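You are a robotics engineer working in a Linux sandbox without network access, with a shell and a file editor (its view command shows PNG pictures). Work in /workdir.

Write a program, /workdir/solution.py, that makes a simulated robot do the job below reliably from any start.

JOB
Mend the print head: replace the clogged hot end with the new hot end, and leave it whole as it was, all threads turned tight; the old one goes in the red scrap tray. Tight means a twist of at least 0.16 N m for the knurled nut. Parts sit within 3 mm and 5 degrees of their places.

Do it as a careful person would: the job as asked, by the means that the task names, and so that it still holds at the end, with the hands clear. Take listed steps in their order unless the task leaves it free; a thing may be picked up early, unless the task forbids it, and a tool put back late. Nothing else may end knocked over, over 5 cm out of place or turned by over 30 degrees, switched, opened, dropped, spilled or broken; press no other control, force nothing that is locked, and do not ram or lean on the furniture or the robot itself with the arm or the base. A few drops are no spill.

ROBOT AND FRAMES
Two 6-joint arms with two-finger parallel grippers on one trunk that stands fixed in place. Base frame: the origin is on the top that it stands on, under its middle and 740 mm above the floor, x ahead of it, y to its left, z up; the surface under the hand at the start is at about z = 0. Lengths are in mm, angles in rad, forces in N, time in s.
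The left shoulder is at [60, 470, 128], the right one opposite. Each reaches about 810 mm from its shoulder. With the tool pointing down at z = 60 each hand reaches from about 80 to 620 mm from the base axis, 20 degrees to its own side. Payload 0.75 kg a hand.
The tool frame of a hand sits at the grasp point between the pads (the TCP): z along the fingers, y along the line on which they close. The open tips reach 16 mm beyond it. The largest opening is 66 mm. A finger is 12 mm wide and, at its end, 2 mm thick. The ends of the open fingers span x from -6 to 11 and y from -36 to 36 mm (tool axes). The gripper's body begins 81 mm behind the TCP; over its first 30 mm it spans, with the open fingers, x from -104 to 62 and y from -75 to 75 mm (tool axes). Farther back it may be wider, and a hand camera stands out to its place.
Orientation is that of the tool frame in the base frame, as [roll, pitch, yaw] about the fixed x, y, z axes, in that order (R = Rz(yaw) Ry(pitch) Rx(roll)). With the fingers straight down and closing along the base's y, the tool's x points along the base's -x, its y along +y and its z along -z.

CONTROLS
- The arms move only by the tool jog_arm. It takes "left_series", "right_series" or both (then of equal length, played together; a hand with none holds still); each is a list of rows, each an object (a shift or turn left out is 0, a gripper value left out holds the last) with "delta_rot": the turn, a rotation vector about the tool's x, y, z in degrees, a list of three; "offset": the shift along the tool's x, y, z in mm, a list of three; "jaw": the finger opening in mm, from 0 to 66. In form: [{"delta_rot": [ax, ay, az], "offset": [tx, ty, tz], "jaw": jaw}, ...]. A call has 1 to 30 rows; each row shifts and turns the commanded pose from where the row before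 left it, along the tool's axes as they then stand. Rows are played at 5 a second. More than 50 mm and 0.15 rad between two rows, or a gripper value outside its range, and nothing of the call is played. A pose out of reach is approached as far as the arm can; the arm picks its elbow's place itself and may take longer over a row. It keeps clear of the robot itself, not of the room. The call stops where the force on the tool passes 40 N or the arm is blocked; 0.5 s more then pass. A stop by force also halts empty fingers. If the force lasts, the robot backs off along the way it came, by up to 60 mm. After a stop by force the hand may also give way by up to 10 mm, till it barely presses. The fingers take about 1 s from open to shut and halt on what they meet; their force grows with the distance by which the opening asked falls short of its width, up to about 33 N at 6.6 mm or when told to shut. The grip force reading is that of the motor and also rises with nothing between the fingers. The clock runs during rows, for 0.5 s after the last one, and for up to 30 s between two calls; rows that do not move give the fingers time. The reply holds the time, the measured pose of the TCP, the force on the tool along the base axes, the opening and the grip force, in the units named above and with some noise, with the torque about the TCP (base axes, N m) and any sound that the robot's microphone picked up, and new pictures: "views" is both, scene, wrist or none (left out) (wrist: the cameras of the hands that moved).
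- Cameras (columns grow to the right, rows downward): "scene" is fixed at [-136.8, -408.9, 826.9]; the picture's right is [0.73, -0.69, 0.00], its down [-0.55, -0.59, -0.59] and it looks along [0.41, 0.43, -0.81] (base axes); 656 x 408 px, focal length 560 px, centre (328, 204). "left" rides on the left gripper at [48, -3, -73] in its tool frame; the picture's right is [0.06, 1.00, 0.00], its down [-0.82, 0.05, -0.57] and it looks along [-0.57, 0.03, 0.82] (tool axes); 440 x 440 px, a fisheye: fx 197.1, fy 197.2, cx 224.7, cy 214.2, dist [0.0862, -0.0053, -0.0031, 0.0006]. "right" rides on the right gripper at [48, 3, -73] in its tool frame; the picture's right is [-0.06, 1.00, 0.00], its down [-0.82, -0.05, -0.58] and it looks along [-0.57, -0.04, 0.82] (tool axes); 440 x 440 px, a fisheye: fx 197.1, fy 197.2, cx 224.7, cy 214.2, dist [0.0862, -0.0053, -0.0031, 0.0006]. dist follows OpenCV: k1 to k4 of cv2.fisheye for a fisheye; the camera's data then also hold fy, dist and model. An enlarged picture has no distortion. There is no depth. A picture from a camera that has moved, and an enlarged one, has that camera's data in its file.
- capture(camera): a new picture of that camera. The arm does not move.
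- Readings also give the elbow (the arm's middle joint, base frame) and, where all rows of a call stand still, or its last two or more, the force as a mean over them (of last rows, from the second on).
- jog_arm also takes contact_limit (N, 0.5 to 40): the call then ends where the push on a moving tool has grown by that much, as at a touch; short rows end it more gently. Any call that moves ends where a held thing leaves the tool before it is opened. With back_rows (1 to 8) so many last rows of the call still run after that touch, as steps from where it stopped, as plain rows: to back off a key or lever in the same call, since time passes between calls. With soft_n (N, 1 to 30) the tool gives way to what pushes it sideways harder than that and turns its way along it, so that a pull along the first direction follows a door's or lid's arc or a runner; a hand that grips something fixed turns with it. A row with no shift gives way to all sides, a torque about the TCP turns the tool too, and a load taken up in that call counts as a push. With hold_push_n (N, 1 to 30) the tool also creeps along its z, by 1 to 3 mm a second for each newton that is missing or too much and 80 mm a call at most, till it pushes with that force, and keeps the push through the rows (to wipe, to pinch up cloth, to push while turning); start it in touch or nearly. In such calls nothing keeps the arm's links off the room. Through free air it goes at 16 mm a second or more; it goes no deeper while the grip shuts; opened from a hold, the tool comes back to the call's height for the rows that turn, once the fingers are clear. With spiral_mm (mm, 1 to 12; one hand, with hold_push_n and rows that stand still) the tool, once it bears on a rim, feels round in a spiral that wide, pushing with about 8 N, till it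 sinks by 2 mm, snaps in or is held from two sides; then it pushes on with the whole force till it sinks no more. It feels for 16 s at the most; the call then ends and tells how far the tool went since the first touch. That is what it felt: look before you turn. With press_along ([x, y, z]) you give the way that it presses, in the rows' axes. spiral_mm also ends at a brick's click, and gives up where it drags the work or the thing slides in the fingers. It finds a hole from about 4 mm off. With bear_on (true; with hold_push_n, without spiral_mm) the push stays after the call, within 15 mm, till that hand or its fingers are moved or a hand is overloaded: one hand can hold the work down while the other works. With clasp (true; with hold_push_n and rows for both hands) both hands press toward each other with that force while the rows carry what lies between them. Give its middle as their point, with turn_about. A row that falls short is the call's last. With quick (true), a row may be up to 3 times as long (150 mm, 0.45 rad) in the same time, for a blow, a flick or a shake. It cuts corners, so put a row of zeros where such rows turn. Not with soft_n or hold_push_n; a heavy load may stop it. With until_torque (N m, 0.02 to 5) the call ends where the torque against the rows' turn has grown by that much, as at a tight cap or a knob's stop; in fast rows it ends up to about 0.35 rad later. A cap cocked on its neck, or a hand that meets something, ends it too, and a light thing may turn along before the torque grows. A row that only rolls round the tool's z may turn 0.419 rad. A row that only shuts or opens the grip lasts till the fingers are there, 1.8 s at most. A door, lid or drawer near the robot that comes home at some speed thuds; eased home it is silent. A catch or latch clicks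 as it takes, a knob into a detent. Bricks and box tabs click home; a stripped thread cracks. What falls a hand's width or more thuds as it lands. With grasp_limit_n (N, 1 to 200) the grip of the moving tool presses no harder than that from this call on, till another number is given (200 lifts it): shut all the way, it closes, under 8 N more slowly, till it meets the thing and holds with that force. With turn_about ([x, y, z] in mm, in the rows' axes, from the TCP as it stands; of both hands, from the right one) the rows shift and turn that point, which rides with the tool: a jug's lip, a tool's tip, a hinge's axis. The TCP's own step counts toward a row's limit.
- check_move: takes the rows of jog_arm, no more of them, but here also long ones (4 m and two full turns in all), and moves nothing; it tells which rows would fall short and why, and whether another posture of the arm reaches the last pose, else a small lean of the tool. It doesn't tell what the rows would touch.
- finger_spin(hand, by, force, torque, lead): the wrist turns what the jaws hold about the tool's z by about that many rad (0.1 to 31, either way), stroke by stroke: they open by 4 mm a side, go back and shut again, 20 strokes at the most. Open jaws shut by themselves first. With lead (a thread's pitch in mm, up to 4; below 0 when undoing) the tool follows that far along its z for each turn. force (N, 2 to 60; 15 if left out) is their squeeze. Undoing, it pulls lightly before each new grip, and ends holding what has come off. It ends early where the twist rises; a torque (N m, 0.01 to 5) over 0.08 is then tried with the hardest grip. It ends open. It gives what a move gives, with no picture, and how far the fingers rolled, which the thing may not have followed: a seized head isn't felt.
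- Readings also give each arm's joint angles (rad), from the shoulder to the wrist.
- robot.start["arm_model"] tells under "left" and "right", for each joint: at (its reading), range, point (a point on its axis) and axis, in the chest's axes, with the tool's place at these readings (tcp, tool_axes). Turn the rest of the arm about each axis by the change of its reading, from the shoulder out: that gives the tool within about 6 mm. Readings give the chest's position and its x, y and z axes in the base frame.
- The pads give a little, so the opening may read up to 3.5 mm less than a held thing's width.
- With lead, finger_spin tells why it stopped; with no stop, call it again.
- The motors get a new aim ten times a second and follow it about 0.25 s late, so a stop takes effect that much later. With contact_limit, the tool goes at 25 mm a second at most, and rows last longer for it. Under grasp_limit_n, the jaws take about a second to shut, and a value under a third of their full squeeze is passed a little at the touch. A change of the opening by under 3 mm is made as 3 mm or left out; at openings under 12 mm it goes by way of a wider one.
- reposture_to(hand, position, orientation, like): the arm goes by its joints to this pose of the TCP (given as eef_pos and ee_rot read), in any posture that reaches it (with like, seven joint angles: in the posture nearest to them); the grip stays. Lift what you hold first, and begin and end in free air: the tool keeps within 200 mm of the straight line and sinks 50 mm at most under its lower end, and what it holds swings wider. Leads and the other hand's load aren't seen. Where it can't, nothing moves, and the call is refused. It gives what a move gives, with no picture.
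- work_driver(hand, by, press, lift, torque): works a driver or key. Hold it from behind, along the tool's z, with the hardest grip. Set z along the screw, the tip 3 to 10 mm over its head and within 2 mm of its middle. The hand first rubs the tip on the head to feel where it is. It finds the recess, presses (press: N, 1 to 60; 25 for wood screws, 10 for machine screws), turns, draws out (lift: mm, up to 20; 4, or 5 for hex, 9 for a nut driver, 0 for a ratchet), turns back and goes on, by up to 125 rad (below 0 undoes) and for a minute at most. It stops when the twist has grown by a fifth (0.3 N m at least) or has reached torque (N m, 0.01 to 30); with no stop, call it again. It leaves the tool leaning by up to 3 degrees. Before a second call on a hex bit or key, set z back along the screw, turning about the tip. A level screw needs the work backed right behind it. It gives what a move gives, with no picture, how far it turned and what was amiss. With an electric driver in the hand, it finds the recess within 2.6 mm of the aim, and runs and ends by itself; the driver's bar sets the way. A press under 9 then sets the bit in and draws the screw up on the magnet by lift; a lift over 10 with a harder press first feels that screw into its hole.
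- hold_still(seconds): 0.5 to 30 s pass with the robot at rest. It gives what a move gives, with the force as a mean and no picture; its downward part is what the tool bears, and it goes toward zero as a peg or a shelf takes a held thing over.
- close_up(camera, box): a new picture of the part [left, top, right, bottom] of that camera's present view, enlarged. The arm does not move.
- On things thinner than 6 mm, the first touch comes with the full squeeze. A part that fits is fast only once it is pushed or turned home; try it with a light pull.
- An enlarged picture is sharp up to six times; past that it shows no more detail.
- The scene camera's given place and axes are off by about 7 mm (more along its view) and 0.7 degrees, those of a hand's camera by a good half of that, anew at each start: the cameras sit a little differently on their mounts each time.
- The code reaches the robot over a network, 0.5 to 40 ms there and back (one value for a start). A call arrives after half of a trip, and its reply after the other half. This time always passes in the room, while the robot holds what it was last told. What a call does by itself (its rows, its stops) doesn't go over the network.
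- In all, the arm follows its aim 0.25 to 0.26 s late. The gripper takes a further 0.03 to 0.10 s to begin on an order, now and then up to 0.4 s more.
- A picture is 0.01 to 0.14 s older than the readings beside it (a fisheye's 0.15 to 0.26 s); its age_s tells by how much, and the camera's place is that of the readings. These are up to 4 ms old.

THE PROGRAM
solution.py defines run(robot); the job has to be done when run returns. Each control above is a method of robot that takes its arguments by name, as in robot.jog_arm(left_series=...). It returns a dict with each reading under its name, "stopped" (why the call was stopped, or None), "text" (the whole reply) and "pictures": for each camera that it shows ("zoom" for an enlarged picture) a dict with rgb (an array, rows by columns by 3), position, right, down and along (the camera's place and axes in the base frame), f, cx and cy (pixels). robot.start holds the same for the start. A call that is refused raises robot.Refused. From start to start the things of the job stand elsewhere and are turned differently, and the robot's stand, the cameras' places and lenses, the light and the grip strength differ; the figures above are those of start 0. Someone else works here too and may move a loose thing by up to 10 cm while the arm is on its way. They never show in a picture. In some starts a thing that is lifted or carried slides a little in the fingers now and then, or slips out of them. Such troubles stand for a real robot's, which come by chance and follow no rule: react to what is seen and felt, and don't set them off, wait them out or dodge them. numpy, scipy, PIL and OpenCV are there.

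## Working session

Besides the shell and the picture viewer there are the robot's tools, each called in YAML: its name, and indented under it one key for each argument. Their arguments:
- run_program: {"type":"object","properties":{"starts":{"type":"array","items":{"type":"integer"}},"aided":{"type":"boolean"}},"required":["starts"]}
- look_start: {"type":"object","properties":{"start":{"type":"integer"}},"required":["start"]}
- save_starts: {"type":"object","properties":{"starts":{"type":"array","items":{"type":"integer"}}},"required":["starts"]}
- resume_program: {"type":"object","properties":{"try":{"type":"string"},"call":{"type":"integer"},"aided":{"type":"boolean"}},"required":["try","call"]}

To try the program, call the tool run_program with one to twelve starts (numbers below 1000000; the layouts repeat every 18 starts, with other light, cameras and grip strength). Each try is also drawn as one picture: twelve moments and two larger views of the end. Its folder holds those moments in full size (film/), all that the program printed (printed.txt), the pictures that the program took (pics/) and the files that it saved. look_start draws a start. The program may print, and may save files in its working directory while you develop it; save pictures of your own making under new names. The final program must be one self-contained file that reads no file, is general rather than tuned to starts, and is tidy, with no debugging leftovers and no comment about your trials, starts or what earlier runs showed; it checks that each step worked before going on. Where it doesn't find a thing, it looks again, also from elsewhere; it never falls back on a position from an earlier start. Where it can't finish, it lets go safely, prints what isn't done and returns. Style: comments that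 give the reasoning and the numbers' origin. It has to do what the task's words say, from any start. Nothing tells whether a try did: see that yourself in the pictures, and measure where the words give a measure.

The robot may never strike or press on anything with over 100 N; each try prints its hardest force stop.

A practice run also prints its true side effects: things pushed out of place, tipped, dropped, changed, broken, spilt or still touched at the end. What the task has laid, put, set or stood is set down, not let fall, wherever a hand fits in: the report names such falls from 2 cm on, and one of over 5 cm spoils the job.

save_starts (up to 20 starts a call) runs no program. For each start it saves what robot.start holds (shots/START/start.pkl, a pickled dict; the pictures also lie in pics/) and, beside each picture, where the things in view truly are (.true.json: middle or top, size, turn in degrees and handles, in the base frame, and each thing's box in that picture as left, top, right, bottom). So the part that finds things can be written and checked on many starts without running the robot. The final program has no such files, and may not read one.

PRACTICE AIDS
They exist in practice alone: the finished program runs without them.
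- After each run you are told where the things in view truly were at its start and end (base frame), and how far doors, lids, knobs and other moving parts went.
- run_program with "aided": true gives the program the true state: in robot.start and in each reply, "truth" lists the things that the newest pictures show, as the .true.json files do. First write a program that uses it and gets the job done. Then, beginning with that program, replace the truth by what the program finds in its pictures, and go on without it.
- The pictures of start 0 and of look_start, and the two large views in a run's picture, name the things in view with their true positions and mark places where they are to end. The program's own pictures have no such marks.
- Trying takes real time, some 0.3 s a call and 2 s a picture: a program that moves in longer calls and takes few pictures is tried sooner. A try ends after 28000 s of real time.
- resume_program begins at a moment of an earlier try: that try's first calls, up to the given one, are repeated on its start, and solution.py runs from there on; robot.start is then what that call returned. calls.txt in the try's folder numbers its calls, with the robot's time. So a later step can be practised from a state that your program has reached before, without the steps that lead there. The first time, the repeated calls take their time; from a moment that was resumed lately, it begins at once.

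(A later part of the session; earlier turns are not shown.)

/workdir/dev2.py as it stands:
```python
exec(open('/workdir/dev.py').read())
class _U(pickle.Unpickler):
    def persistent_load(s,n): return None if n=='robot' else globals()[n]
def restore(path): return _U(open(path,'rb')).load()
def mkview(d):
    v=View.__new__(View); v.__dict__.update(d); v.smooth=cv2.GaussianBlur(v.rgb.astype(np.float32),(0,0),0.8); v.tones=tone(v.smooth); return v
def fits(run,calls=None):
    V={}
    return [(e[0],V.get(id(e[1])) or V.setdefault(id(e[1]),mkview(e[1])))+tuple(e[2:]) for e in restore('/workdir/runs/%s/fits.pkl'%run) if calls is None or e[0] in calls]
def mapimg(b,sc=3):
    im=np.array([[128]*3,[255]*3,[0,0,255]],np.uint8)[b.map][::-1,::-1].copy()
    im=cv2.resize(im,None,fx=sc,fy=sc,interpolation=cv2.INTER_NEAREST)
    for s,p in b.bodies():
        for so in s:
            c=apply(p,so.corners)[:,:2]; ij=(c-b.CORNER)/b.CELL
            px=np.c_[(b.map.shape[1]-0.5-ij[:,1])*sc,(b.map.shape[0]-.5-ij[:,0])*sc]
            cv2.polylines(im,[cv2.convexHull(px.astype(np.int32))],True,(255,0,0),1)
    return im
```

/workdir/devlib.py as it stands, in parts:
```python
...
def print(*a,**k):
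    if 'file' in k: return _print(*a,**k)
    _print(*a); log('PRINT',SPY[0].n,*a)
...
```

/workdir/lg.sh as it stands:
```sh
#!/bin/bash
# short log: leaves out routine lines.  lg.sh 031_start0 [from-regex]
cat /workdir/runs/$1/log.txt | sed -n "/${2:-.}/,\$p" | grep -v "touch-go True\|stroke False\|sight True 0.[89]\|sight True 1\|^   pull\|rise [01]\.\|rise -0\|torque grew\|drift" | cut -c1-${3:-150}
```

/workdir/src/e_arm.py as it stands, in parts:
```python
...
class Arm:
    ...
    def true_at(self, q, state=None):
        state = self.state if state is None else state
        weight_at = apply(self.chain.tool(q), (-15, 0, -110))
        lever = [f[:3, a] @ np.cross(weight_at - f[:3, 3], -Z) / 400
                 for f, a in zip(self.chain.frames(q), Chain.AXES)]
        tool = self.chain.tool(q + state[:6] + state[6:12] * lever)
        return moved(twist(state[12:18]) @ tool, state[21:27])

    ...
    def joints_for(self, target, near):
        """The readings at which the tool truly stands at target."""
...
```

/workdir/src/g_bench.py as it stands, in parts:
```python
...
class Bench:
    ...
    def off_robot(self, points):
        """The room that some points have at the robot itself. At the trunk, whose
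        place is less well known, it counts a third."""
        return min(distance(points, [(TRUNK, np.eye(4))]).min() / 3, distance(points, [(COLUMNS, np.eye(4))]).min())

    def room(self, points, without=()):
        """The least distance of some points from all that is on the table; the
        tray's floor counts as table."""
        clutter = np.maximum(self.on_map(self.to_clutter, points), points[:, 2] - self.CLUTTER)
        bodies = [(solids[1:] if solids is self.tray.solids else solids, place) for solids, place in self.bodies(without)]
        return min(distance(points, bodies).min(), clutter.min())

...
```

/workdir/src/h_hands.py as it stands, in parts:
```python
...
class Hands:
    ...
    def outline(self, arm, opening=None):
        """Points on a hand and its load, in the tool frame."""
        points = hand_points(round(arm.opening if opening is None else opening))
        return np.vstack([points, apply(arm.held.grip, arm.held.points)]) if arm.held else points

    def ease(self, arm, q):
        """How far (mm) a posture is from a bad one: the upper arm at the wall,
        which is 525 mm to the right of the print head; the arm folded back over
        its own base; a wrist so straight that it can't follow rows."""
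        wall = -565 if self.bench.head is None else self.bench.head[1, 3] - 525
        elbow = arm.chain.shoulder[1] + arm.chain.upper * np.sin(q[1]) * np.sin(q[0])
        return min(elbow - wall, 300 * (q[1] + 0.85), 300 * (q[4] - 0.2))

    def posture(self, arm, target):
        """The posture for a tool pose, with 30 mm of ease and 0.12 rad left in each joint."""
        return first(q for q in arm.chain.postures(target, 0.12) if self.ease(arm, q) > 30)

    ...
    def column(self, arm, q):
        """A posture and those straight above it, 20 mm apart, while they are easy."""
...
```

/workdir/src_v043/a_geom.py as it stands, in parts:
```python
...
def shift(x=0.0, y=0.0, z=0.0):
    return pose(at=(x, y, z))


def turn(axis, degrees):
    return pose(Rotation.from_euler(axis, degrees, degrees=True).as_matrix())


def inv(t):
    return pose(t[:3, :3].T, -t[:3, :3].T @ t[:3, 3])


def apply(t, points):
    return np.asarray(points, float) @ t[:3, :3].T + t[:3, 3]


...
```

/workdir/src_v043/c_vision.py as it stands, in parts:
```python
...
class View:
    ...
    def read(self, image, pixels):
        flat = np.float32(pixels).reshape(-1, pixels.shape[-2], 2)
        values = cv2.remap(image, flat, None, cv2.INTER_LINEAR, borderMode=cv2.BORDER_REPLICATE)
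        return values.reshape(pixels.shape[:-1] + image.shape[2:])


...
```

run_program:
  starts: [36,38,39,44,46,47,48,49]
  aided: true

```text
start 36: the program ran to its end; ended at 696 s after 344 calls; force stops 0; side effects: hd nut on the floor; picture: runs/046_start36/film.png
truly, at the start (base frame, mm): new hot end middle [278.0, 55.0, 12.0], turned 71.0 degrees; extruder middle [198.0, -40.0, 94.0], turned -90.0 degrees; knurled nut middle [191.0, -12.0, 116.0], turned -90.0 degrees; knurled nut middle [191.0, -68.0, 116.0], turned -90.0 degrees; scrap top [206.0, -215.0, 4.0], turned -87.0 degrees; print head leaflet middle [499.0, -132.0, 133.0], turned -99.0 degrees; red scrap tray middle [206.0, -215.0, 16.0], turned -87.0 degrees; spacer middle [322.0, 217.0, 6.0], turned -101.0 degrees; spacer middle [253.0, 218.0, 6.0], turned -99.0 degrees; crank middle [388.0, 209.0, 16.0], turned -82.0 degrees; planet gear middle [184.0, 221.0, 11.0], turned -72.0 degrees; planet gear middle [252.0, 286.0, 11.0], turned -77.0 degrees; spacer middle [321.0, 284.0, 6.0], turned -92.0 degrees; thumb nut middle [387.0, 280.0, 8.0], turned -90.0 degrees; planet gear middle [189.0, 287.0, 11.0], turned -115.0 degrees; brass bush middle [253.0, 350.0, 11.0], turned -109.0 degrees
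truly, at the end (base frame, mm): new hot end middle [278.0, 55.0, 12.0], turned 71.0 degrees; extruder middle [198.0, -40.0, 94.0], turned -90.0 degrees; knurled nut middle [88.0, -166.0, 8.0], turned 126.0 degrees; scrap top [206.0, -215.0, 4.0], turned -87.0 degrees; thumb nut middle [380.0, 412.0, 8.0], turned -90.0 degrees; gearbox leaflet middle [574.0, 540.0, 133.0], turned -90.0 degrees; sun gear middle [315.0, 415.0, 24.0], turned -72.0 degrees; large bearing middle [388.0, 350.0, 4.0], turned -83.0 degrees; thumb nut middle [316.0, 350.0, 8.0], turned -90.0 degrees; thumb nut middle [387.0, 280.0, 8.0], turned -90.0 degrees; brass bush middle [254.0, 411.0, 11.0], turned -76.0 degrees; spacer middle [321.0, 284.0, 6.0], turned -92.0 degrees; brass bush middle [253.0, 350.0, 11.0], turned -109.0 degrees; planet gear middle [252.0, 286.0, 11.0], turned -77.0 degrees; crank middle [388.0, 209.0, 16.0], turned -82.0 degrees; gearbox base middle [249.0, 540.0, 32.0], turned -90.0 degrees
trying again: the knurled nut slipped out of the fingers
trying again: the knurled nut is not to be seen
trying again: the knurled nut is not to be seen
trying again: the knurled nut is not to be seen
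trying again: the knurled nut is not to be seen
trying again: the knurled nut is not to be seen
not done: take off the second nut; take off the extruder; put the clogged hot end in the tray; fit the new hot end; put the extruder back; screw on the first nut; screw on the second nut; check the print head

start 38: the program ran to its end; ended at 1258 s after 694 calls; force stops 0; side effects: none; picture: runs/046_start38/film.png
truly, at the start (base frame, mm): new hot end middle [117.0, 96.0, 12.0], turned -8.0 degrees; extruder middle [248.0, -40.0, 94.0], turned -90.0 degrees; knurled nut middle [241.0, -12.0, 116.0], turned -90.0 degrees; knurled nut middle [241.0, -68.0, 116.0], turned -90.0 degrees; scrap top [256.0, -215.0, 4.0], turned -87.0 degrees; red scrap tray middle [256.0, -215.0, 16.0], turned -87.0 degrees; print head leaflet middle [501.0, -161.0, 133.0], turned -102.0 degrees; spacer middle [303.0, 217.0, 6.0], turned -99.0 degrees; planet gear middle [234.0, 221.0, 11.0], turned -73.0 degrees; spacer middle [372.0, 217.0, 6.0], turned -101.0 degrees; crank middle [438.0, 209.0, 16.0], turned -82.0 degrees; planet gear middle [302.0, 286.0, 11.0], turned -77.0 degrees; planet gear middle [239.0, 287.0, 11.0], turned -115.0 degrees; spacer middle [371.0, 284.0, 6.0], turned -92.0 degrees; thumb nut middle [437.0, 280.0, 8.0], turned -90.0 degrees; brass bush middle [303.0, 350.0, 11.0], turned -109.0 degrees
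truly, at the end (base frame, mm): new hot end middle [241.0, -40.0, 55.0], turned 16.0 degrees; extruder middle [248.0, -40.0, 94.0], turned -90.0 degrees; knurled nut middle [241.0, -12.0, 116.0], turned 92.0 degrees; knurled nut middle [241.0, -68.0, 116.0], turned 47.0 degrees; clogged hot end middle [254.0, -209.0, 16.0], turned 152.0 degrees; scrap top [256.0, -215.0, 4.0], turned -87.0 degrees; sun gear middle [365.0, 415.0, 24.0], turned -72.0 degrees; brass bush middle [305.0, 411.0, 11.0], turned -76.0 degrees; thumb nut middle [431.0, 412.0, 8.0], turned -90.0 degrees; thumb nut middle [366.0, 350.0, 8.0], turned -90.0 degrees; brass bush middle [303.0, 350.0, 11.0], turned -109.0 degrees; gearbox base middle [299.0, 540.0, 32.0], turned -90.0 degrees; large bearing middle [438.0, 350.0, 4.0], turned -83.0 degrees; large bearing middle [235.0, 415.0, 4.0], turned -97.0 degrees; brass bush middle [237.0, 350.0, 11.0], turned -109.0 degrees; planet gear middle [302.0, 286.0, 11.0], turned -77.0 degrees
trying again: the knurled nut slipped out of the fingers
trying again: the extruder slipped out of the fingers
trying again: the clogged hot end slipped out of the fingers
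trying again: the knurled nut slipped out of the fingers
nut tightened to 0.23 N m
nut tightened to 0.25 N m
the print head is mended

start 39: the program ran to its end; ended at 1123 s after 478 calls; force stops 0; side effects: hd nut on the floor; picture: runs/046_start39/film.png
truly, at the start (base frame, mm): new hot end middle [286.0, 130.0, 12.0], turned 145.0 degrees; extruder middle [248.0, -40.0, 94.0], turned -90.0 degrees; knurled nut middle [241.0, -12.0, 116.0], turned -90.0 degrees; knurled nut middle [241.0, -68.0, 116.0], turned -90.0 degrees; scrap top [256.0, -215.0, 4.0], turned -87.0 degrees; print head leaflet middle [460.0, -51.0, 133.0], turned -92.0 degrees; red scrap tray middle [256.0, -215.0, 16.0], turned -87.0 degrees; spacer middle [303.0, 218.0, 6.0], turned -99.0 degrees; planet gear middle [234.0, 221.0, 11.0], turned -72.0 degrees; spacer middle [372.0, 217.0, 6.0], turned -101.0 degrees; crank middle [438.0, 209.0, 16.0], turned -82.0 degrees; planet gear middle [302.0, 286.0, 11.0], turned -77.0 degrees; planet gear middle [239.0, 287.0, 11.0], turned -115.0 degrees; spacer middle [371.0, 284.0, 6.0], turned -92.0 degrees; thumb nut middle [437.0, 280.0, 8.0], turned -90.0 degrees; brass bush middle [303.0, 350.0, 11.0], turned -109.0 degrees
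truly, at the end (base frame, mm): new hot end middle [286.0, 130.0, 12.0], turned 145.0 degrees; extruder middle [248.0, -40.0, 94.0], turned -90.0 degrees; knurled nut middle [241.0, -12.0, 116.0], turned -90.0 degrees; scrap top [256.0, -215.0, 4.0], turned -87.0 degrees; brass bush middle [304.0, 411.0, 11.0], turned -76.0 degrees; thumb nut middle [366.0, 350.0, 8.0], turned -90.0 degrees; brass bush middle [303.0, 350.0, 11.0], turned -109.0 degrees; large bearing middle [438.0, 350.0, 4.0], turned -83.0 degrees; gearbox base middle [299.0, 540.0, 32.0], turned -90.0 degrees; large bearing middle [235.0, 415.0, 4.0], turned -97.0 degrees; brass bush middle [237.0, 350.0, 11.0], turned -109.0 degrees; spacer middle [371.0, 284.0, 6.0], turned -92.0 degrees; planet gear middle [302.0, 286.0, 11.0], turned -77.0 degrees; thumb nut middle [437.0, 280.0, 8.0], turned -90.0 degrees; planet gear middle [239.0, 287.0, 11.0], turned -115.0 degrees; spacer middle [372.0, 217.0, 6.0], turned -101.0 degrees
trying again: the knurled nut slipped out of the fingers
trying again: the knurled nut is not to be seen
trying again: the knurled nut is not to be seen
trying again: the knurled nut is not to be seen
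trying again: the knurled nut is not to be seen
trying again: the knurled nut is not to be seen
not done: take off the first nut; take off the second nut; take off the extruder; put the clogged hot end in the tray; fit the new hot end; put the extruder back; screw on the first nut; screw on the second nut; check the print head

start 44: the program ran to its end; ended at 611 s after 279 calls; force stops 0; side effects: hd nut on the floor; picture: runs/046_start44/film.png
truly, at the start (base frame, mm): new hot end middle [95.0, 92.0, 12.0], turned -8.0 degrees; extruder middle [198.0, -40.0, 94.0], turned -90.0 degrees; knurled nut middle [191.0, -12.0, 116.0], turned -90.0 degrees; knurled nut middle [191.0, -68.0, 116.0], turned -90.0 degrees; scrap top [206.0, -215.0, 4.0], turned -87.0 degrees; print head leaflet middle [399.0, -151.0, 133.0], turned -89.0 degrees; spacer middle [253.0, 217.0, 6.0], turned -99.0 degrees; spacer middle [322.0, 217.0, 6.0], turned -101.0 degrees; crank middle [388.0, 209.0, 16.0], turned -82.0 degrees; planet gear middle [184.0, 221.0, 11.0], turned -73.0 degrees; red scrap tray middle [206.0, -215.0, 16.0], turned -87.0 degrees; planet gear middle [252.0, 286.0, 11.0], turned -77.0 degrees; spacer middle [321.0, 284.0, 6.0], turned -92.0 degrees; thumb nut middle [387.0, 280.0, 8.0], turned -90.0 degrees; planet gear middle [189.0, 287.0, 11.0], turned -115.0 degrees; brass bush middle [253.0, 350.0, 11.0], turned -109.0 degrees
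truly, at the end (base frame, mm): new hot end middle [95.0, 92.0, 12.0], turned -8.0 degrees; extruder middle [198.0, -40.0, 94.0], turned -90.0 degrees; knurled nut middle [191.0, -12.0, 116.0], turned -90.0 degrees; scrap top [206.0, -215.0, 4.0], turned -87.0 degrees; thumb nut middle [381.0, 412.0, 8.0], turned -90.0 degrees; sun gear middle [315.0, 415.0, 24.0], turned -72.0 degrees; large bearing middle [388.0, 350.0, 4.0], turned -83.0 degrees; thumb nut middle [316.0, 350.0, 8.0], turned -90.0 degrees; thumb nut middle [387.0, 280.0, 8.0], turned -90.0 degrees; brass bush middle [255.0, 411.0, 11.0], turned -76.0 degrees; brass bush middle [253.0, 350.0, 11.0], turned -109.0 degrees; spacer middle [321.0, 284.0, 6.0], turned -92.0 degrees; gearbox base middle [249.0, 540.0, 32.0], turned -90.0 degrees; planet gear middle [252.0, 286.0, 11.0], turned -77.0 degrees; print head leaflet middle [399.0, -151.0, 133.0], turned -89.0 degrees; crank middle [388.0, 209.0, 16.0], turned -82.0 degrees
trying again: the knurled nut slipped out of the fingers
trying again: the knurled nut is not to be seen
trying again: the knurled nut is not to be seen
trying again: the knurled nut is not to be seen
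trying again: the knurled nut is not to be seen
trying again: the knurled nut is not to be seen
not done: take off the first nut; take off the second nut; take off the extruder; put the clogged hot end in the tray; fit the new hot end; put the extruder back; screw on the first nut; screw on the second nut; check the print head

start 46: the program ran to its end; ended at 633 s after 326 calls; force stops 0; side effects: hd extruder is still touched; picture: runs/046_start46/film.png
truly, at the start (base frame, mm): new hot end middle [105.0, 9.0, 12.0], turned -168.0 degrees; extruder middle [198.0, -40.0, 94.0], turned -90.0 degrees; knurled nut middle [191.0, -12.0, 116.0], turned -90.0 degrees; knurled nut middle [191.0, -68.0, 116.0], turned -90.0 degrees; scrap top [206.0, -215.0, 4.0], turned -87.0 degrees; print head leaflet middle [446.0, -131.0, 133.0], turned -71.0 degrees; spacer middle [322.0, 217.0, 6.0], turned -101.0 degrees; spacer middle [253.0, 217.0, 6.0], turned -99.0 degrees; crank middle [388.0, 209.0, 16.0], turned -82.0 degrees; planet gear middle [184.0, 221.0, 11.0], turned -73.0 degrees; planet gear middle [252.0, 286.0, 11.0], turned -77.0 degrees; spacer middle [321.0, 284.0, 6.0], turned -92.0 degrees; red scrap tray middle [206.0, -215.0, 16.0], turned -87.0 degrees; thumb nut middle [387.0, 280.0, 8.0], turned -90.0 degrees; planet gear middle [189.0, 287.0, 11.0], turned -115.0 degrees; brass bush middle [253.0, 350.0, 11.0], turned -109.0 degrees
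truly, at the end (base frame, mm): new hot end middle [105.0, 9.0, 12.0], turned -168.0 degrees; extruder middle [220.0, -372.0, 50.0], turned -34.0 degrees; knurled nut middle [78.0, -355.0, 8.0], turned 175.0 degrees; knurled nut middle [96.0, 101.0, 8.0], turned -22.0 degrees; clogged hot end middle [191.0, -40.0, 55.0], turned -90.0 degrees; scrap top [206.0, -215.0, 4.0], turned -87.0 degrees; red scrap tray middle [206.0, -215.0, 16.0], turned -87.0 degrees; gearbox leaflet middle [575.0, 540.0, 133.0], turned -90.0 degrees; sun gear middle [315.0, 415.0, 24.0], turned -72.0 degrees; print head leaflet middle [446.0, -131.0, 133.0], turned -71.0 degrees; thumb nut middle [316.0, 350.0, 8.0], turned -90.0 degrees; thumb nut middle [387.0, 280.0, 8.0], turned -90.0 degrees; brass bush middle [255.0, 411.0, 11.0], turned -76.0 degrees; brass bush middle [253.0, 350.0, 11.0], turned -109.0 degrees; spacer middle [321.0, 284.0, 6.0], turned -92.0 degrees; gearbox base middle [249.0, 540.0, 32.0], turned -90.0 degrees
trying again: the knurled nut slipped out of the fingers
trying again: stopped in row 13 (right hand): the held thing left the tool; the commanded pose is now the measured one
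trying again: the extruder slipped out of the fingers
trying again: the right arm finds no free way
trying again: the right arm finds no free way
trying again: the right arm finds no free way
trying again: the right arm finds no free way
trying again: the right arm finds no free way
not done: take off the extruder; put the clogged hot end in the tray; fit the new hot end; put the extruder back; screw on the first nut; screw on the second nut; check the print head
trying again: the right arm finds no free way
trying again: the right arm finds no free way
trying again: the right arm finds no free way
trying again: the right arm finds no free way
trying again: the right arm finds no free way
trying again: the right arm finds no free way
trying again: the right arm finds no free way
trying again: the right arm finds no free way
trying again: the right arm finds no free way
trying again: the right arm finds no free way
trying again: the right arm finds no free way
trying again: the right arm finds no free way

start 47: the program ran to its end; ended at 899 s after 364 calls; force stops 0; side effects: none; picture: runs/046_start47/film.png
truly, at the start (base frame, mm): new hot end middle [123.0, -15.0, 12.0], turned 82.0 degrees; extruder middle [248.0, -40.0, 94.0], turned -90.0 degrees; knurled nut middle [241.0, -12.0, 116.0], turned -90.0 degrees; knurled nut middle [241.0, -68.0, 116.0], turned -90.0 degrees; scrap top [256.0, -215.0, 4.0], turned -87.0 degrees; print head leaflet middle [470.0, -82.0, 133.0], turned -98.0 degrees; red scrap tray middle [256.0, -215.0, 16.0], turned -87.0 degrees; spacer middle [303.0, 218.0, 6.0], turned -99.0 degrees; planet gear middle [234.0, 221.0, 11.0], turned -72.0 degrees; spacer middle [372.0, 217.0, 6.0], turned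 -101.0 degrees; crank middle [438.0, 209.0, 16.0], turned -82.0 degrees; planet gear middle [302.0, 286.0, 11.0], turned -77.0 degrees; planet gear middle [239.0, 287.0, 11.0], turned -115.0 degrees; spacer middle [371.0, 284.0, 6.0], turned -92.0 degrees; thumb nut middle [437.0, 280.0, 8.0], turned -90.0 degrees; brass bush middle [303.0, 350.0, 11.0], turned -109.0 degrees
truly, at the end (base frame, mm): new hot end middle [123.0, -15.0, 12.0], turned 82.0 degrees; extruder middle [248.0, -40.0, 94.0], turned -90.0 degrees; knurled nut middle [241.0, -12.0, 116.0], turned -90.0 degrees; knurled nut middle [-7.0, -338.0, 8.0], turned 71.0 degrees; scrap top [256.0, -215.0, 4.0], turned -87.0 degrees; sun gear middle [365.0, 415.0, 24.0], turned -72.0 degrees; thumb nut middle [430.0, 412.0, 8.0], turned -90.0 degrees; thumb nut middle [366.0, 350.0, 8.0], turned -90.0 degrees; brass bush middle [304.0, 411.0, 11.0], turned -76.0 degrees; large bearing middle [438.0, 350.0, 4.0], turned -83.0 degrees; brass bush middle [303.0, 350.0, 11.0], turned -109.0 degrees; spacer middle [371.0, 284.0, 6.0], turned -92.0 degrees; thumb nut middle [437.0, 280.0, 8.0], turned -90.0 degrees; gearbox leaflet middle [624.0, 540.0, 133.0], turned -90.0 degrees; planet gear middle [302.0, 286.0, 11.0], turned -77.0 degrees; gearbox base middle [299.0, 540.0, 32.0], turned -90.0 degrees
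trying again: the knurled nut slipped out of the fingers
trying again: the knurled nut is not to be seen
trying again: the knurled nut is not to be seen
trying again: the knurled nut is not to be seen
trying again: the knurled nut is not to be seen
trying again: the knurled nut is not to be seen
not done: take off the first nut; take off the second nut; take off the extruder; put the clogged hot end in the tray; fit the new hot end; put the extruder back; screw on the first nut; screw on the second nut; check the print head

start 48: the program ran to its end; ended at 1326 s after 743 calls; force stops 0; side effects: none; picture: runs/046_start48/film.png
truly, at the start (base frame, mm): new hot end middle [377.0, -56.0, 12.0], turned -122.0 degrees; extruder middle [248.0, -90.0, 94.0], turned -90.0 degrees; knurled nut middle [241.0, -62.0, 116.0], turned -90.0 degrees; knurled nut middle [241.0, -118.0, 116.0], turned -90.0 degrees; scrap top [256.0, -265.0, 4.0], turned -87.0 degrees; sun gear middle [365.0, 365.0, 24.0], turned -72.0 degrees; gearbox base middle [299.0, 490.0, 32.0], turned -90.0 degrees; thumb nut middle [431.0, 362.0, 8.0], turned -90.0 degrees; gearbox leaflet middle [625.0, 490.0, 133.0], turned -90.0 degrees; brass bush middle [305.0, 361.0, 11.0], turned -76.0 degrees; red scrap tray middle [256.0, -265.0, 16.0], turned -87.0 degrees; thumb nut middle [366.0, 300.0, 8.0], turned -90.0 degrees; large bearing middle [438.0, 300.0, 4.0], turned -83.0 degrees; brass bush middle [303.0, 300.0, 11.0], turned -109.0 degrees; large bearing middle [235.0, 365.0, 4.0], turned -97.0 degrees; top bridge middle [436.0, 680.0, 4.0], turned -70.0 degrees
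truly, at the end (base frame, mm): extruder middle [248.0, -90.0, 94.0], turned -90.0 degrees; knurled nut middle [241.0, -62.0, 116.0], turned -33.0 degrees; knurled nut middle [241.0, -118.0, 116.0], turned -10.0 degrees; clogged hot end middle [261.0, -275.0, 16.0], turned -10.0 degrees; scrap top [256.0, -265.0, 4.0], turned -87.0 degrees; sun gear middle [365.0, 365.0, 24.0], turned -72.0 degrees; brass bush middle [305.0, 361.0, 11.0], turned -76.0 degrees; gearbox base middle [299.0, 490.0, 32.0], turned -90.0 degrees; thumb nut middle [431.0, 362.0, 8.0], turned -90.0 degrees; thumb nut middle [366.0, 300.0, 8.0], turned -90.0 degrees; brass bush middle [303.0, 300.0, 11.0], turned -109.0 degrees; large bearing middle [235.0, 365.0, 4.0], turned -97.0 degrees; large bearing middle [438.0, 300.0, 4.0], turned -83.0 degrees; gearbox leaflet middle [625.0, 490.0, 133.0], turned -90.0 degrees; red scrap tray middle [256.0, -265.0, 16.0], turned -87.0 degrees; planet gear middle [302.0, 236.0, 11.0], turned -77.0 degrees
trying again: the knurled nut slipped out of the fingers
trying again: stopped in row 7 (right hand): the held thing left the tool; the commanded pose is now the measured one
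trying again: the extruder slipped out of the fingers
trying again: the clogged hot end slipped out of the fingers
nut tightened to 0.22 N m
trying again: the knurled nut slipped out of the fingers
nut tightened to 0.30 N m
the print head is mended

start 49: the program ran to its end; ended at 1422 s after 796 calls; force stops 0; side effects: none; picture: runs/046_start49/film.png
truly, at the start (base frame, mm): new hot end middle [269.0, 71.0, 12.0], turned -38.0 degrees; extruder middle [198.0, -40.0, 94.0], turned -90.0 degrees; knurled nut middle [191.0, -12.0, 116.0], turned -90.0 degrees; knurled nut middle [191.0, -68.0, 116.0], turned -90.0 degrees; scrap top [206.0, -215.0, 4.0], turned -87.0 degrees; print head leaflet middle [459.0, -122.0, 133.0], turned -79.0 degrees; red scrap tray middle [206.0, -215.0, 16.0], turned -87.0 degrees; spacer middle [253.0, 218.0, 6.0], turned -99.0 degrees; spacer middle [322.0, 217.0, 6.0], turned -101.0 degrees; crank middle [388.0, 209.0, 16.0], turned -82.0 degrees; planet gear middle [184.0, 221.0, 11.0], turned -72.0 degrees; planet gear middle [252.0, 286.0, 11.0], turned -77.0 degrees; spacer middle [321.0, 284.0, 6.0], turned -92.0 degrees; planet gear middle [189.0, 287.0, 11.0], turned -115.0 degrees; thumb nut middle [387.0, 280.0, 8.0], turned -90.0 degrees; brass bush middle [253.0, 350.0, 11.0], turned -109.0 degrees
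truly, at the end (base frame, mm): new hot end middle [191.0, -40.0, 55.0], turned 170.0 degrees; extruder middle [198.0, -39.0, 94.0], turned -90.0 degrees; knurled nut middle [191.0, -12.0, 116.0], turned 175.0 degrees; knurled nut middle [191.0, -68.0, 116.0], turned 89.0 degrees; clogged hot end middle [186.0, -219.0, 16.0], turned 180.0 degrees; scrap top [206.0, -215.0, 4.0], turned -87.0 degrees; thumb nut middle [380.0, 412.0, 8.0], turned -90.0 degrees; gearbox leaflet middle [574.0, 540.0, 133.0], turned -90.0 degrees; sun gear middle [315.0, 415.0, 24.0], turned -72.0 degrees; large bearing middle [388.0, 350.0, 4.0], turned -83.0 degrees; thumb nut middle [316.0, 350.0, 8.0], turned -90.0 degrees; thumb nut middle [387.0, 280.0, 8.0], turned -90.0 degrees; brass bush middle [254.0, 411.0, 11.0], turned -76.0 degrees; spacer middle [321.0, 284.0, 6.0], turned -92.0 degrees; brass bush middle [253.0, 350.0, 11.0], turned -109.0 degrees; planet gear middle [252.0, 286.0, 11.0], turned -77.0 degrees
trying again: the knurled nut slipped out of the fingers
trying again: the extruder slipped out of the fingers
trying again: the clogged hot end slipped out of the fingers
trying again: the extruder slipped out of the fingers
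nut tightened to 0.29 N m
nut tightened to 0.24 N m
the print head is mended
```

```bash
cd /workdir; grep -c SHORT runs/046_*/log.txt; grep -h SHORT runs/046_*/log.txt | cut -c1-220 | head; ./lg.sh 046_start46 "== s3" 200 | head -40; grep -h -A3 "INJECT.*nut" runs/046_start{36,39,44,47}/log.txt | grep -v PRINT | cut -c1-100
```

```text
runs/046_start36/log.txt:0
runs/046_start38/log.txt:0
runs/046_start39/log.txt:0
runs/046_start44/log.txt:0
runs/046_start46/log.txt:0
runs/046_start47/log.txt:0
runs/046_start48/log.txt:0
runs/046_start49/log.txt:0
== s3 call 226 t 374
  233 take right extruder w55.2 cost 0.0 at [181. -41.  76.]
   INJECT 235 extruder [161. -62. 140.]
PRINT 237 trying again: the extruder slipped out of the fingers
  241 measure extruder 0.87 n146 [ 0.  -0.   0.3  1.1 -1.1 -0.1]
  243 sight True 0.77 n61 [ 0.4 -1.  -0.1 -0.  -0.1 -0.1]
  245 measure extruder 0.94 n212 [ 0.   0.1  0.5  0.1 -0.1  0. ]
  248 measure extruder 0.59 n160 [-0.2 -1.1 -6.7 -3.  -2.4 -1.1]
  252 measure extruder 0.80 n170 [ 0.7 -1.7  1.9  2.6  1.8  1.1]
  254 measure extruder 0.79 n180 [-0.2  0.2  0.2  0.3 -0.5 -0. ]
  260 take right extruder w37.8 cost 4.2 at [  55. -122.   36.]
  264 grip 1.00 1.00 1.00 1.00 1.00 n142 [-0.1  0.5 -0.  -0.8 -0.1  0.8]
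  269 release extruder at [  95.6 -256.4   34.6]
  270 measure extruder 0.86 n172 [-2.7  3.5  2.2 -5.5 -3.4  0.5]
  272 sight False 0.72 n25 [-0.3  0.   0.1  0.   0.1 -0. ]
  273 measure extruder 0.73 n188 [-1.5  0.1  0.7 -1.9  0.2 -0.3]
  275 measure extruder 0.67 n179 [ 0.2  0.1 -0.3  0.5 -0.   0.3]
  282 take right extruder w55.2 cost 6.3 at [  92. -253.   37.]
  287 grip 0.97 0.97 0.97 0.97 0.97 n219 [ 0.3  0.1 -0.1 -0.1 -0.1 -0.1]
  293 release extruder at [ 276.3 -376.2   39.1]
  294 measure extruder 0.89 n238 [ 0.6  0.3 -0.  -1.1  0.9 -0.4]
  298 sight False 0.00 n0 [-0.  0.  0.  0.  0. -0.]
  299 measure extruder 0.99 n247 [-0.2  1.   0.2 -0.3  0.5  0.1]
  301 measure extruder 1.00 n238 [-0.3 -0.3 -0.1 -0.1  0.  -0.1]
  306 take right extruder w55.2 cost 4.0 at [ 276. -375.   39.]
  310 grip 0.49 1.00 0.99 0.99 0.99 n209 [ 2.4 -0.   2.3 -0.   1.5  0.3]
  316 release extruder at [ 228.5 -377.3    0.1]
  317 measure extruder 0.88 n204 [ 0.1 -0.4  0.4 -0.8 -0.4  0.1]
  319 sight False 0.00 n0 [-0.  0.  0.  0.  0. -0.]
  320 measure extruder 0.98 n195 [-0.1  0.2  0.1 -0.2 -0.  -0.1]
  322 measure extruder 0.97 n202 [-0.2  0.  -0.2  0.   0.   0.1]
  325 take right extruder w55.2 cost 1.0 at [ 228. -378.    0.]
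PRINT 326 trying again: the right arm finds no free way
PRINT 326 trying again: the right arm finds no free way
PRINT 326 trying again: the right arm finds no free way
PRINT 326 trying again: the right arm finds no free way
PRINT 326 trying again: the right arm finds no free way
PRINT 326 not done: take off the extruder; put the clogged hot end in the tray; fit the new hot end; put the extruder back; screw on the first nut; screw on the second nut; check the print head
PRINT 326 trying again: the right arm finds no free way
PRINT 326 trying again: the right arm finds no free way
   INJECT 185 knurled nut [145. -39. 136.]
   SOUND 186 ['heard: thud, thud']
   SOUND 187 ['heard: thud']
--
   INJECT 91 knurled nut [239. -56. 181.]
   SOUND 92 ['heard: thud']
   SOUND 93 ['heard: thud']
--
   INJECT 100 knurled nut [193. -75. 149.]
   SOUND 102 ['heard: thud, thud']
  104 sight True 0.94 n407 [-0.4  0.5 -0.3 -0.   0.2 -0.1]
--
   INJECT 106 knurled nut [ 211. -112.  131.]
   SOUND 107 ['heard: thud']
  111 sight True 0.84 n107 [ 2.4 -2.4  0.5 -0.   0.1  0.3]
```

View /workdir/runs/046_start46/film.png

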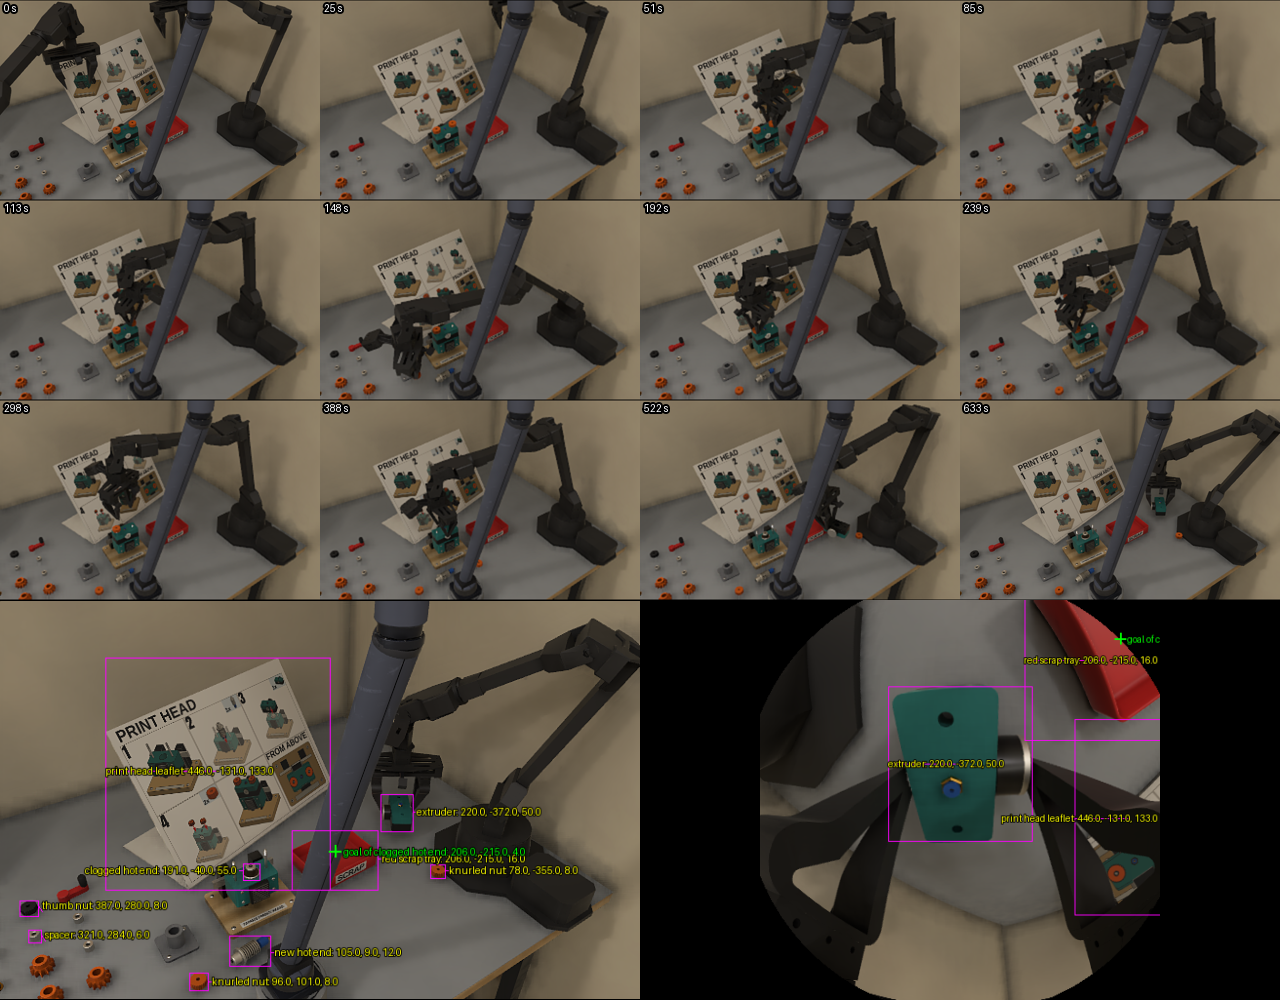

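```bash
cd /workdir && cat > t41.py <<'E'
exec(open('/workdir/dev2.py').read())
J,n=restore('runs/046_start46/ck_s3.pkl'); b=J.bench; a=J.right; e=b.extruder
for yaw in (56,56+180):
    P=shift(228,-378,30)@turn('z',yaw); g=e.TO_SEAT[1]
    q=J.posture(a,P@g.tool)
    if q is None: print(yaw,'no posture'); continue
    a.q=a.joints_for(P@g.tool,q); e.place=None; e.grip=inv(g.tool); a.held=e; a.opening=55
    pts=J.outline(a)
    for q in J.column(a,a.q):
        p=apply(a.true_at(q),pts); print(yaw,q.round(2),'z %.0f ease %.0f room %.0f robot %.0f'%(p[:,2].min(),J.ease(a,q),b.room(p),b.off_robot(p)))
E
python3 t41.py
```

```text
56 [ 0.51 -0.39  2.54  0.02  1.01  1.11] z 30 ease 38 room 28 robot 10
56 [ 0.51 -0.44  2.5   0.02  1.1   1.11] z 50 ease 32 room 28 robot 10
56 [ 0.51 -0.48  2.45  0.02  1.18  1.11] z 70 ease 27 room 35 robot 10
56 [ 0.51 -0.51  2.4   0.02  1.26  1.11] z 90 ease 23 room 55 robot 10
56 [ 0.51 -0.53  2.35  0.02  1.34  1.11] z 110 ease 20 room 75 robot 25
236 [ 0.51 -0.46  2.59  0.02  1.02 -2.02] z 30 ease 30 room 20 robot -8
236 [ 0.51 -0.5   2.54  0.02  1.12 -2.02] z 50 ease 23 room 26 robot -8
```

```bash
cd /workdir && ./lg.sh 046_start46 "== s1" 170 | head -42 | grep -v "measure"; echo; ./lg.sh 046_start48 "== s1" 170 | grep -B6 -A6 "held thing left" | head -40
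```

```text
== s1 call 14 t 19
   rise 2.8 F -3.7
  85 take right knurled nut w23.6 cost 0.0 at [182. -71. 115.]
  89 grip 0.88 0.89 0.89 0.89 0.89 n135 [ 1.1 -0.2  1.  -0.   0.   0.1]
  93 release knurled nut at [80.5 95.2 -0.1]
== s2 call 94 t 156
  127 settle False 4 [-0.4  0.5  1.8]
   rise 5.3 F -4.5
  175 take right knurled nut w23.6 cost 0.0 at [180. -13. 120.]
   INJECT 176 knurled nut [181. -12. 138.]
PRINT 178 trying again: the knurled nut slipped out of the fingers
  198 BIG miss [ 0.5  1.  10.7  1.3 -0.5  0.3] F [ 0.6 -0.5 -3.8] q [ 1.25  0.4   1.15 -0.    1.57 -2.54] way [ 0. -1. -1.  0.  1.  0.] sag [-2. 14. 13.  2. -3. 15.] []
   rise 6.0 F -3.2
  216 take right knurled nut w23.6 cost 0.0 at [179. -14. 120.]
  221 grip 0.89 0.89 0.88 0.86 0.88 n133 [ 0.   0.   0.3  0.  -0.1 -0. ]
  225 release knurled nut at [  81.3 -107.4   -0.2]
== s3 call 226 t 374
  233 take right extruder w55.2 cost 0.0 at [181. -41.  76.]
   INJECT 235 extruder [161. -62. 140.]
PRINT 237 trying again: the extruder slipped out of the fingers
  243 sight True 0.77 n61 [ 0.4 -1.  -0.1 -0.  -0.1 -0.1]
  260 take right extruder w37.8 cost 4.2 at [  55. -122.   36.]
  264 grip 1.00 1.00 1.00 1.00 1.00 n142 [-0.1  0.5 -0.  -0.8 -0.1  0.8]
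  269 release extruder at [  95.6 -256.4   34.6]
  272 sight False 0.72 n25 [-0.3  0.   0.1  0.   0.1 -0. ]
  282 take right extruder w55.2 cost 6.3 at [  92. -253.   37.]
  287 grip 0.97 0.97 0.97 0.97 0.97 n219 [ 0.3  0.1 -0.1 -0.1 -0.1 -0.1]
  293 release extruder at [ 276.3 -376.2   39.1]
  298 sight False 0.00 n0 [-0.  0.  0.  0.  0. -0.]

== s1 call 17 t 21
   rise 4.2 F -4.3
  89 take right knurled nut w23.5 cost 0.0 at [ 245. -115.  117.]
   INJECT 90 knurled nut [ 246. -113.  131.]
PRINT 92 trying again: the knurled nut slipped out of the fingers
   STOP 103 stopped in row 7 (right hand): the held thing left the tool; the commanded pose is now the measured one [-1.8, -2.5, -1.2] [0.05, -0.11, 0.1]
PRINT 103 trying again: stopped in row 7 (right hand): the held thing left the tool; the commanded pose is now the measured one
  105 BIG miss [ 0.5  0.8  8.1  1.1 -0.9 -0.4] F [-0.8  1.3 -3.2] q [ 1.14  0.14  1.57 -0.04  1.48  0.77] way [ 0. -1. -1.  0.  1.  0.] sag [-3. 14.  6.  5. -4. -1.] []
   rise 4.0 F -2.7
  116 take right knurled nut w23.4 cost 0.0 at [ 246. -115.  113.]
  121 grip 0.82 0.89 0.89 0.90 0.91 n135 [ 0.  -0.3 -3.   0.1  0.2  0. ]
  125 release knurled nut at [165.4  13.6   0.3]
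  126 measure knurled nut 0.91 n154 [-0.1 -0.3 -1.5 -0.   0.3  0. ]
```

```bash
cd /workdir && cat t31.py | head -30; ls runs/046_start47/pics | sed -n 1,400p | grep png | awk -F_ '$1>106 && $1<135' | tr '\n' ' '
```

```text
exec(open('dev2.py').read())
ims=[]
for a in sys.argv[1:]:
    run,call=a.split(':'); F=fits(run,[int(call)])
    f=max(F,key=lambda f:f[-1]); v=f[1]
    sc=420/max(v.size); raw=cv2.resize(v.rgb[...,::-1],None,fx=sc,fy=sc); o=overlay(v,[(f[2],f[7])],f[5]); o=cv2.resize(o,None,fx=sc,fy=sc)
    ims+=[raw,o]; print(a,f[-2:],v.size)
tile(ims,4)
```

```bash
cd /workdir && ls runs/046_start47/pics | wc -l; ls runs/046_start47/pics | head -8; ./lg.sh 046_start47 "INJECT" 120 | head -14; cat mont.py grid.py | head -30; cat dev2.py
```

```text
272
000_left.json
000_left.png
000_right.json
000_right.png
000_scene.json
000_scene.png
004_zoom.json
004_zoom.png
   INJECT 106 knurled nut [ 211. -112.  131.]
   SOUND 107 ['heard: thud']
PRINT 108 trying again: the knurled nut slipped out of the fingers
  123 measure knurled nut 0.71 n16 [-0.2 -0.6 -0.1  0.  -0.   2.5]
  128 measure knurled nut 0.63 n28 [ 0.   0.2 -0.1 -0.  -0.  -0.3]
  133 sight True 0.77 n108 [ 0.5  0.2 -0.   0.  -0.2 -0. ]
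PRINT 141 trying again: the knurled nut is not to be seen
  157 measure knurled nut 0.68 n16 [-0.1 -0.6 -0.1  0.  -0.   2.7]
  162 measure knurled nut 0.50 n22 [-0.   0.3 -0.   0.   0.   0.1]
  164 measure knurled nut 0.59 n28 [-0.   0.3 -0.1 -0.   0.  -1. ]
  167 measure knurled nut 0.41 n21 [-14.2 -26.5  -1.6  -0.   -0.  -19.2]
  172 sight True 0.76 n107 [ 0.2 -0.6 -0.5 -0.2 -0.2 -0. ]
  182 measure knurled nut 0.50 n32 [-0.   0.1 -0.4 -0.  -0.   0.3]
PRINT 182 trying again: the knurled nut is not to be seen
import pickle, numpy as np, cv2, json
ims=[]
for s in range(18):
    d=pickle.load(open(f'shots/{s}/start.pkl','rb'))
    im=d['pictures']['scene']['rgb'].copy()
    cv2.putText(im,str(s),(5,25),0,1,(255,255,0),2)
    ims.append(im)
    things={}
    for c in ['scene','left','right']:
        for t in json.load(open(f'shots/{s}/pics/000_{c}.true.json'))['things']:
            things[(t['name'],tuple(t.get('centre',t.get('top'))))]=t
    print(s, 'L',d['left_eef_pos'],'R',d['right_eef_pos'], 'cam', d['pictures']['scene']['position'])
    for (n,c),t in things.items():
        if n in('new hot end','extruder','knurled nut','red scrap tray','print head leaflet','clogged hot end'): print('   ',n,c,t['size'],t['yaw'],t.get('tilt'))
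    print('    others', sorted(set(n for n,c in things)))
for k in range(3):
    g=np.vstack([np.hstack(ims[6*k+2*i:6*k+2*i+2]) for i in range(3)])
    cv2.imwrite(f'v/scenes{k}.png',g[...,::-1])
import cv2,sys,numpy as np
# usage: grid.py out ncols scale files...
out,nc,sc=sys.argv[1],int(sys.argv[2]),float(sys.argv[3])
ims=[]
for f in sys.argv[4:]:
    im=cv2.imread(f); im=cv2.resize(im,None,fx=sc,fy=sc,interpolation=cv2.INTER_AREA if sc<1 else cv2.INTER_CUBIC)
    cv2.putText(im,f.split('/')[-1][:-4],(3,12),0,0.45,(0,255,255),1); ims.append(im)
H=max(i.shape[0] for i in ims);W=max(i.shape[1] for i in ims)
ims=[cv2.copyMakeBorder(i,0,H-i.shape[0],0,W-i.shape[1],0) for i in ims]
while len(ims)%nc: ims.append(np.zeros_like(ims[0]))
cv2.imwrite(out,np.vstack([np.hstack(ims[i:i+nc]) for i in range(0,len(ims),nc)]))
exec(open('/workdir/dev.py').read())
class _U(pickle.Unpickler):
    def persistent_load(s,n): return None if n=='robot' else globals()[n]
def restore(path): return _U(open(path,'rb')).load()
def mkview(d):
    v=View.__new__(View); v.__dict__.update(d); v.smooth=cv2.GaussianBlur(v.rgb.astype(np.float32),(0,0),0.8); v.tones=tone(v.smooth); return v
def fits(run,calls=None):
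    V={}
    return [(e[0],V.get(id(e[1])) or V.setdefault(id(e[1]),mkview(e[1])))+tuple(e[2:]) for e in restore('/workdir/runs/%s/fits.pkl'%run) if calls is None or e[0] in calls]
def mapimg(b,sc=3):
    im=np.array([[128]*3,[255]*3,[0,0,255]],np.uint8)[b.map][::-1,::-1].copy()
    im=cv2.resize(im,None,fx=sc,fy=sc,interpolation=cv2.INTER_NEAREST)
    for s,p in b.bodies():
        for so in s:
            c=apply(p,so.corners)[:,:2]; ij=(c-b.CORNER)/b.CELL
            px=np.c_[(b.map.shape[1]-0.5-ij[:,1])*sc,(b.map.shape[0]-.5-ij[:,0])*sc]
            cv2.polylines(im,[cv2.convexHull(px.astype(np.int32))],True,(255,0,0),1)
    return im
```

```bash
cd /workdir && python3 grid.py v/a.png 5 0.6 $(ls runs/046_start47/pics/*.png | awk -F/ '{split($4,a,"_"); if (a[1]>108 && a[1]<143) print}' | head -15)
```

```text
(no output)
```

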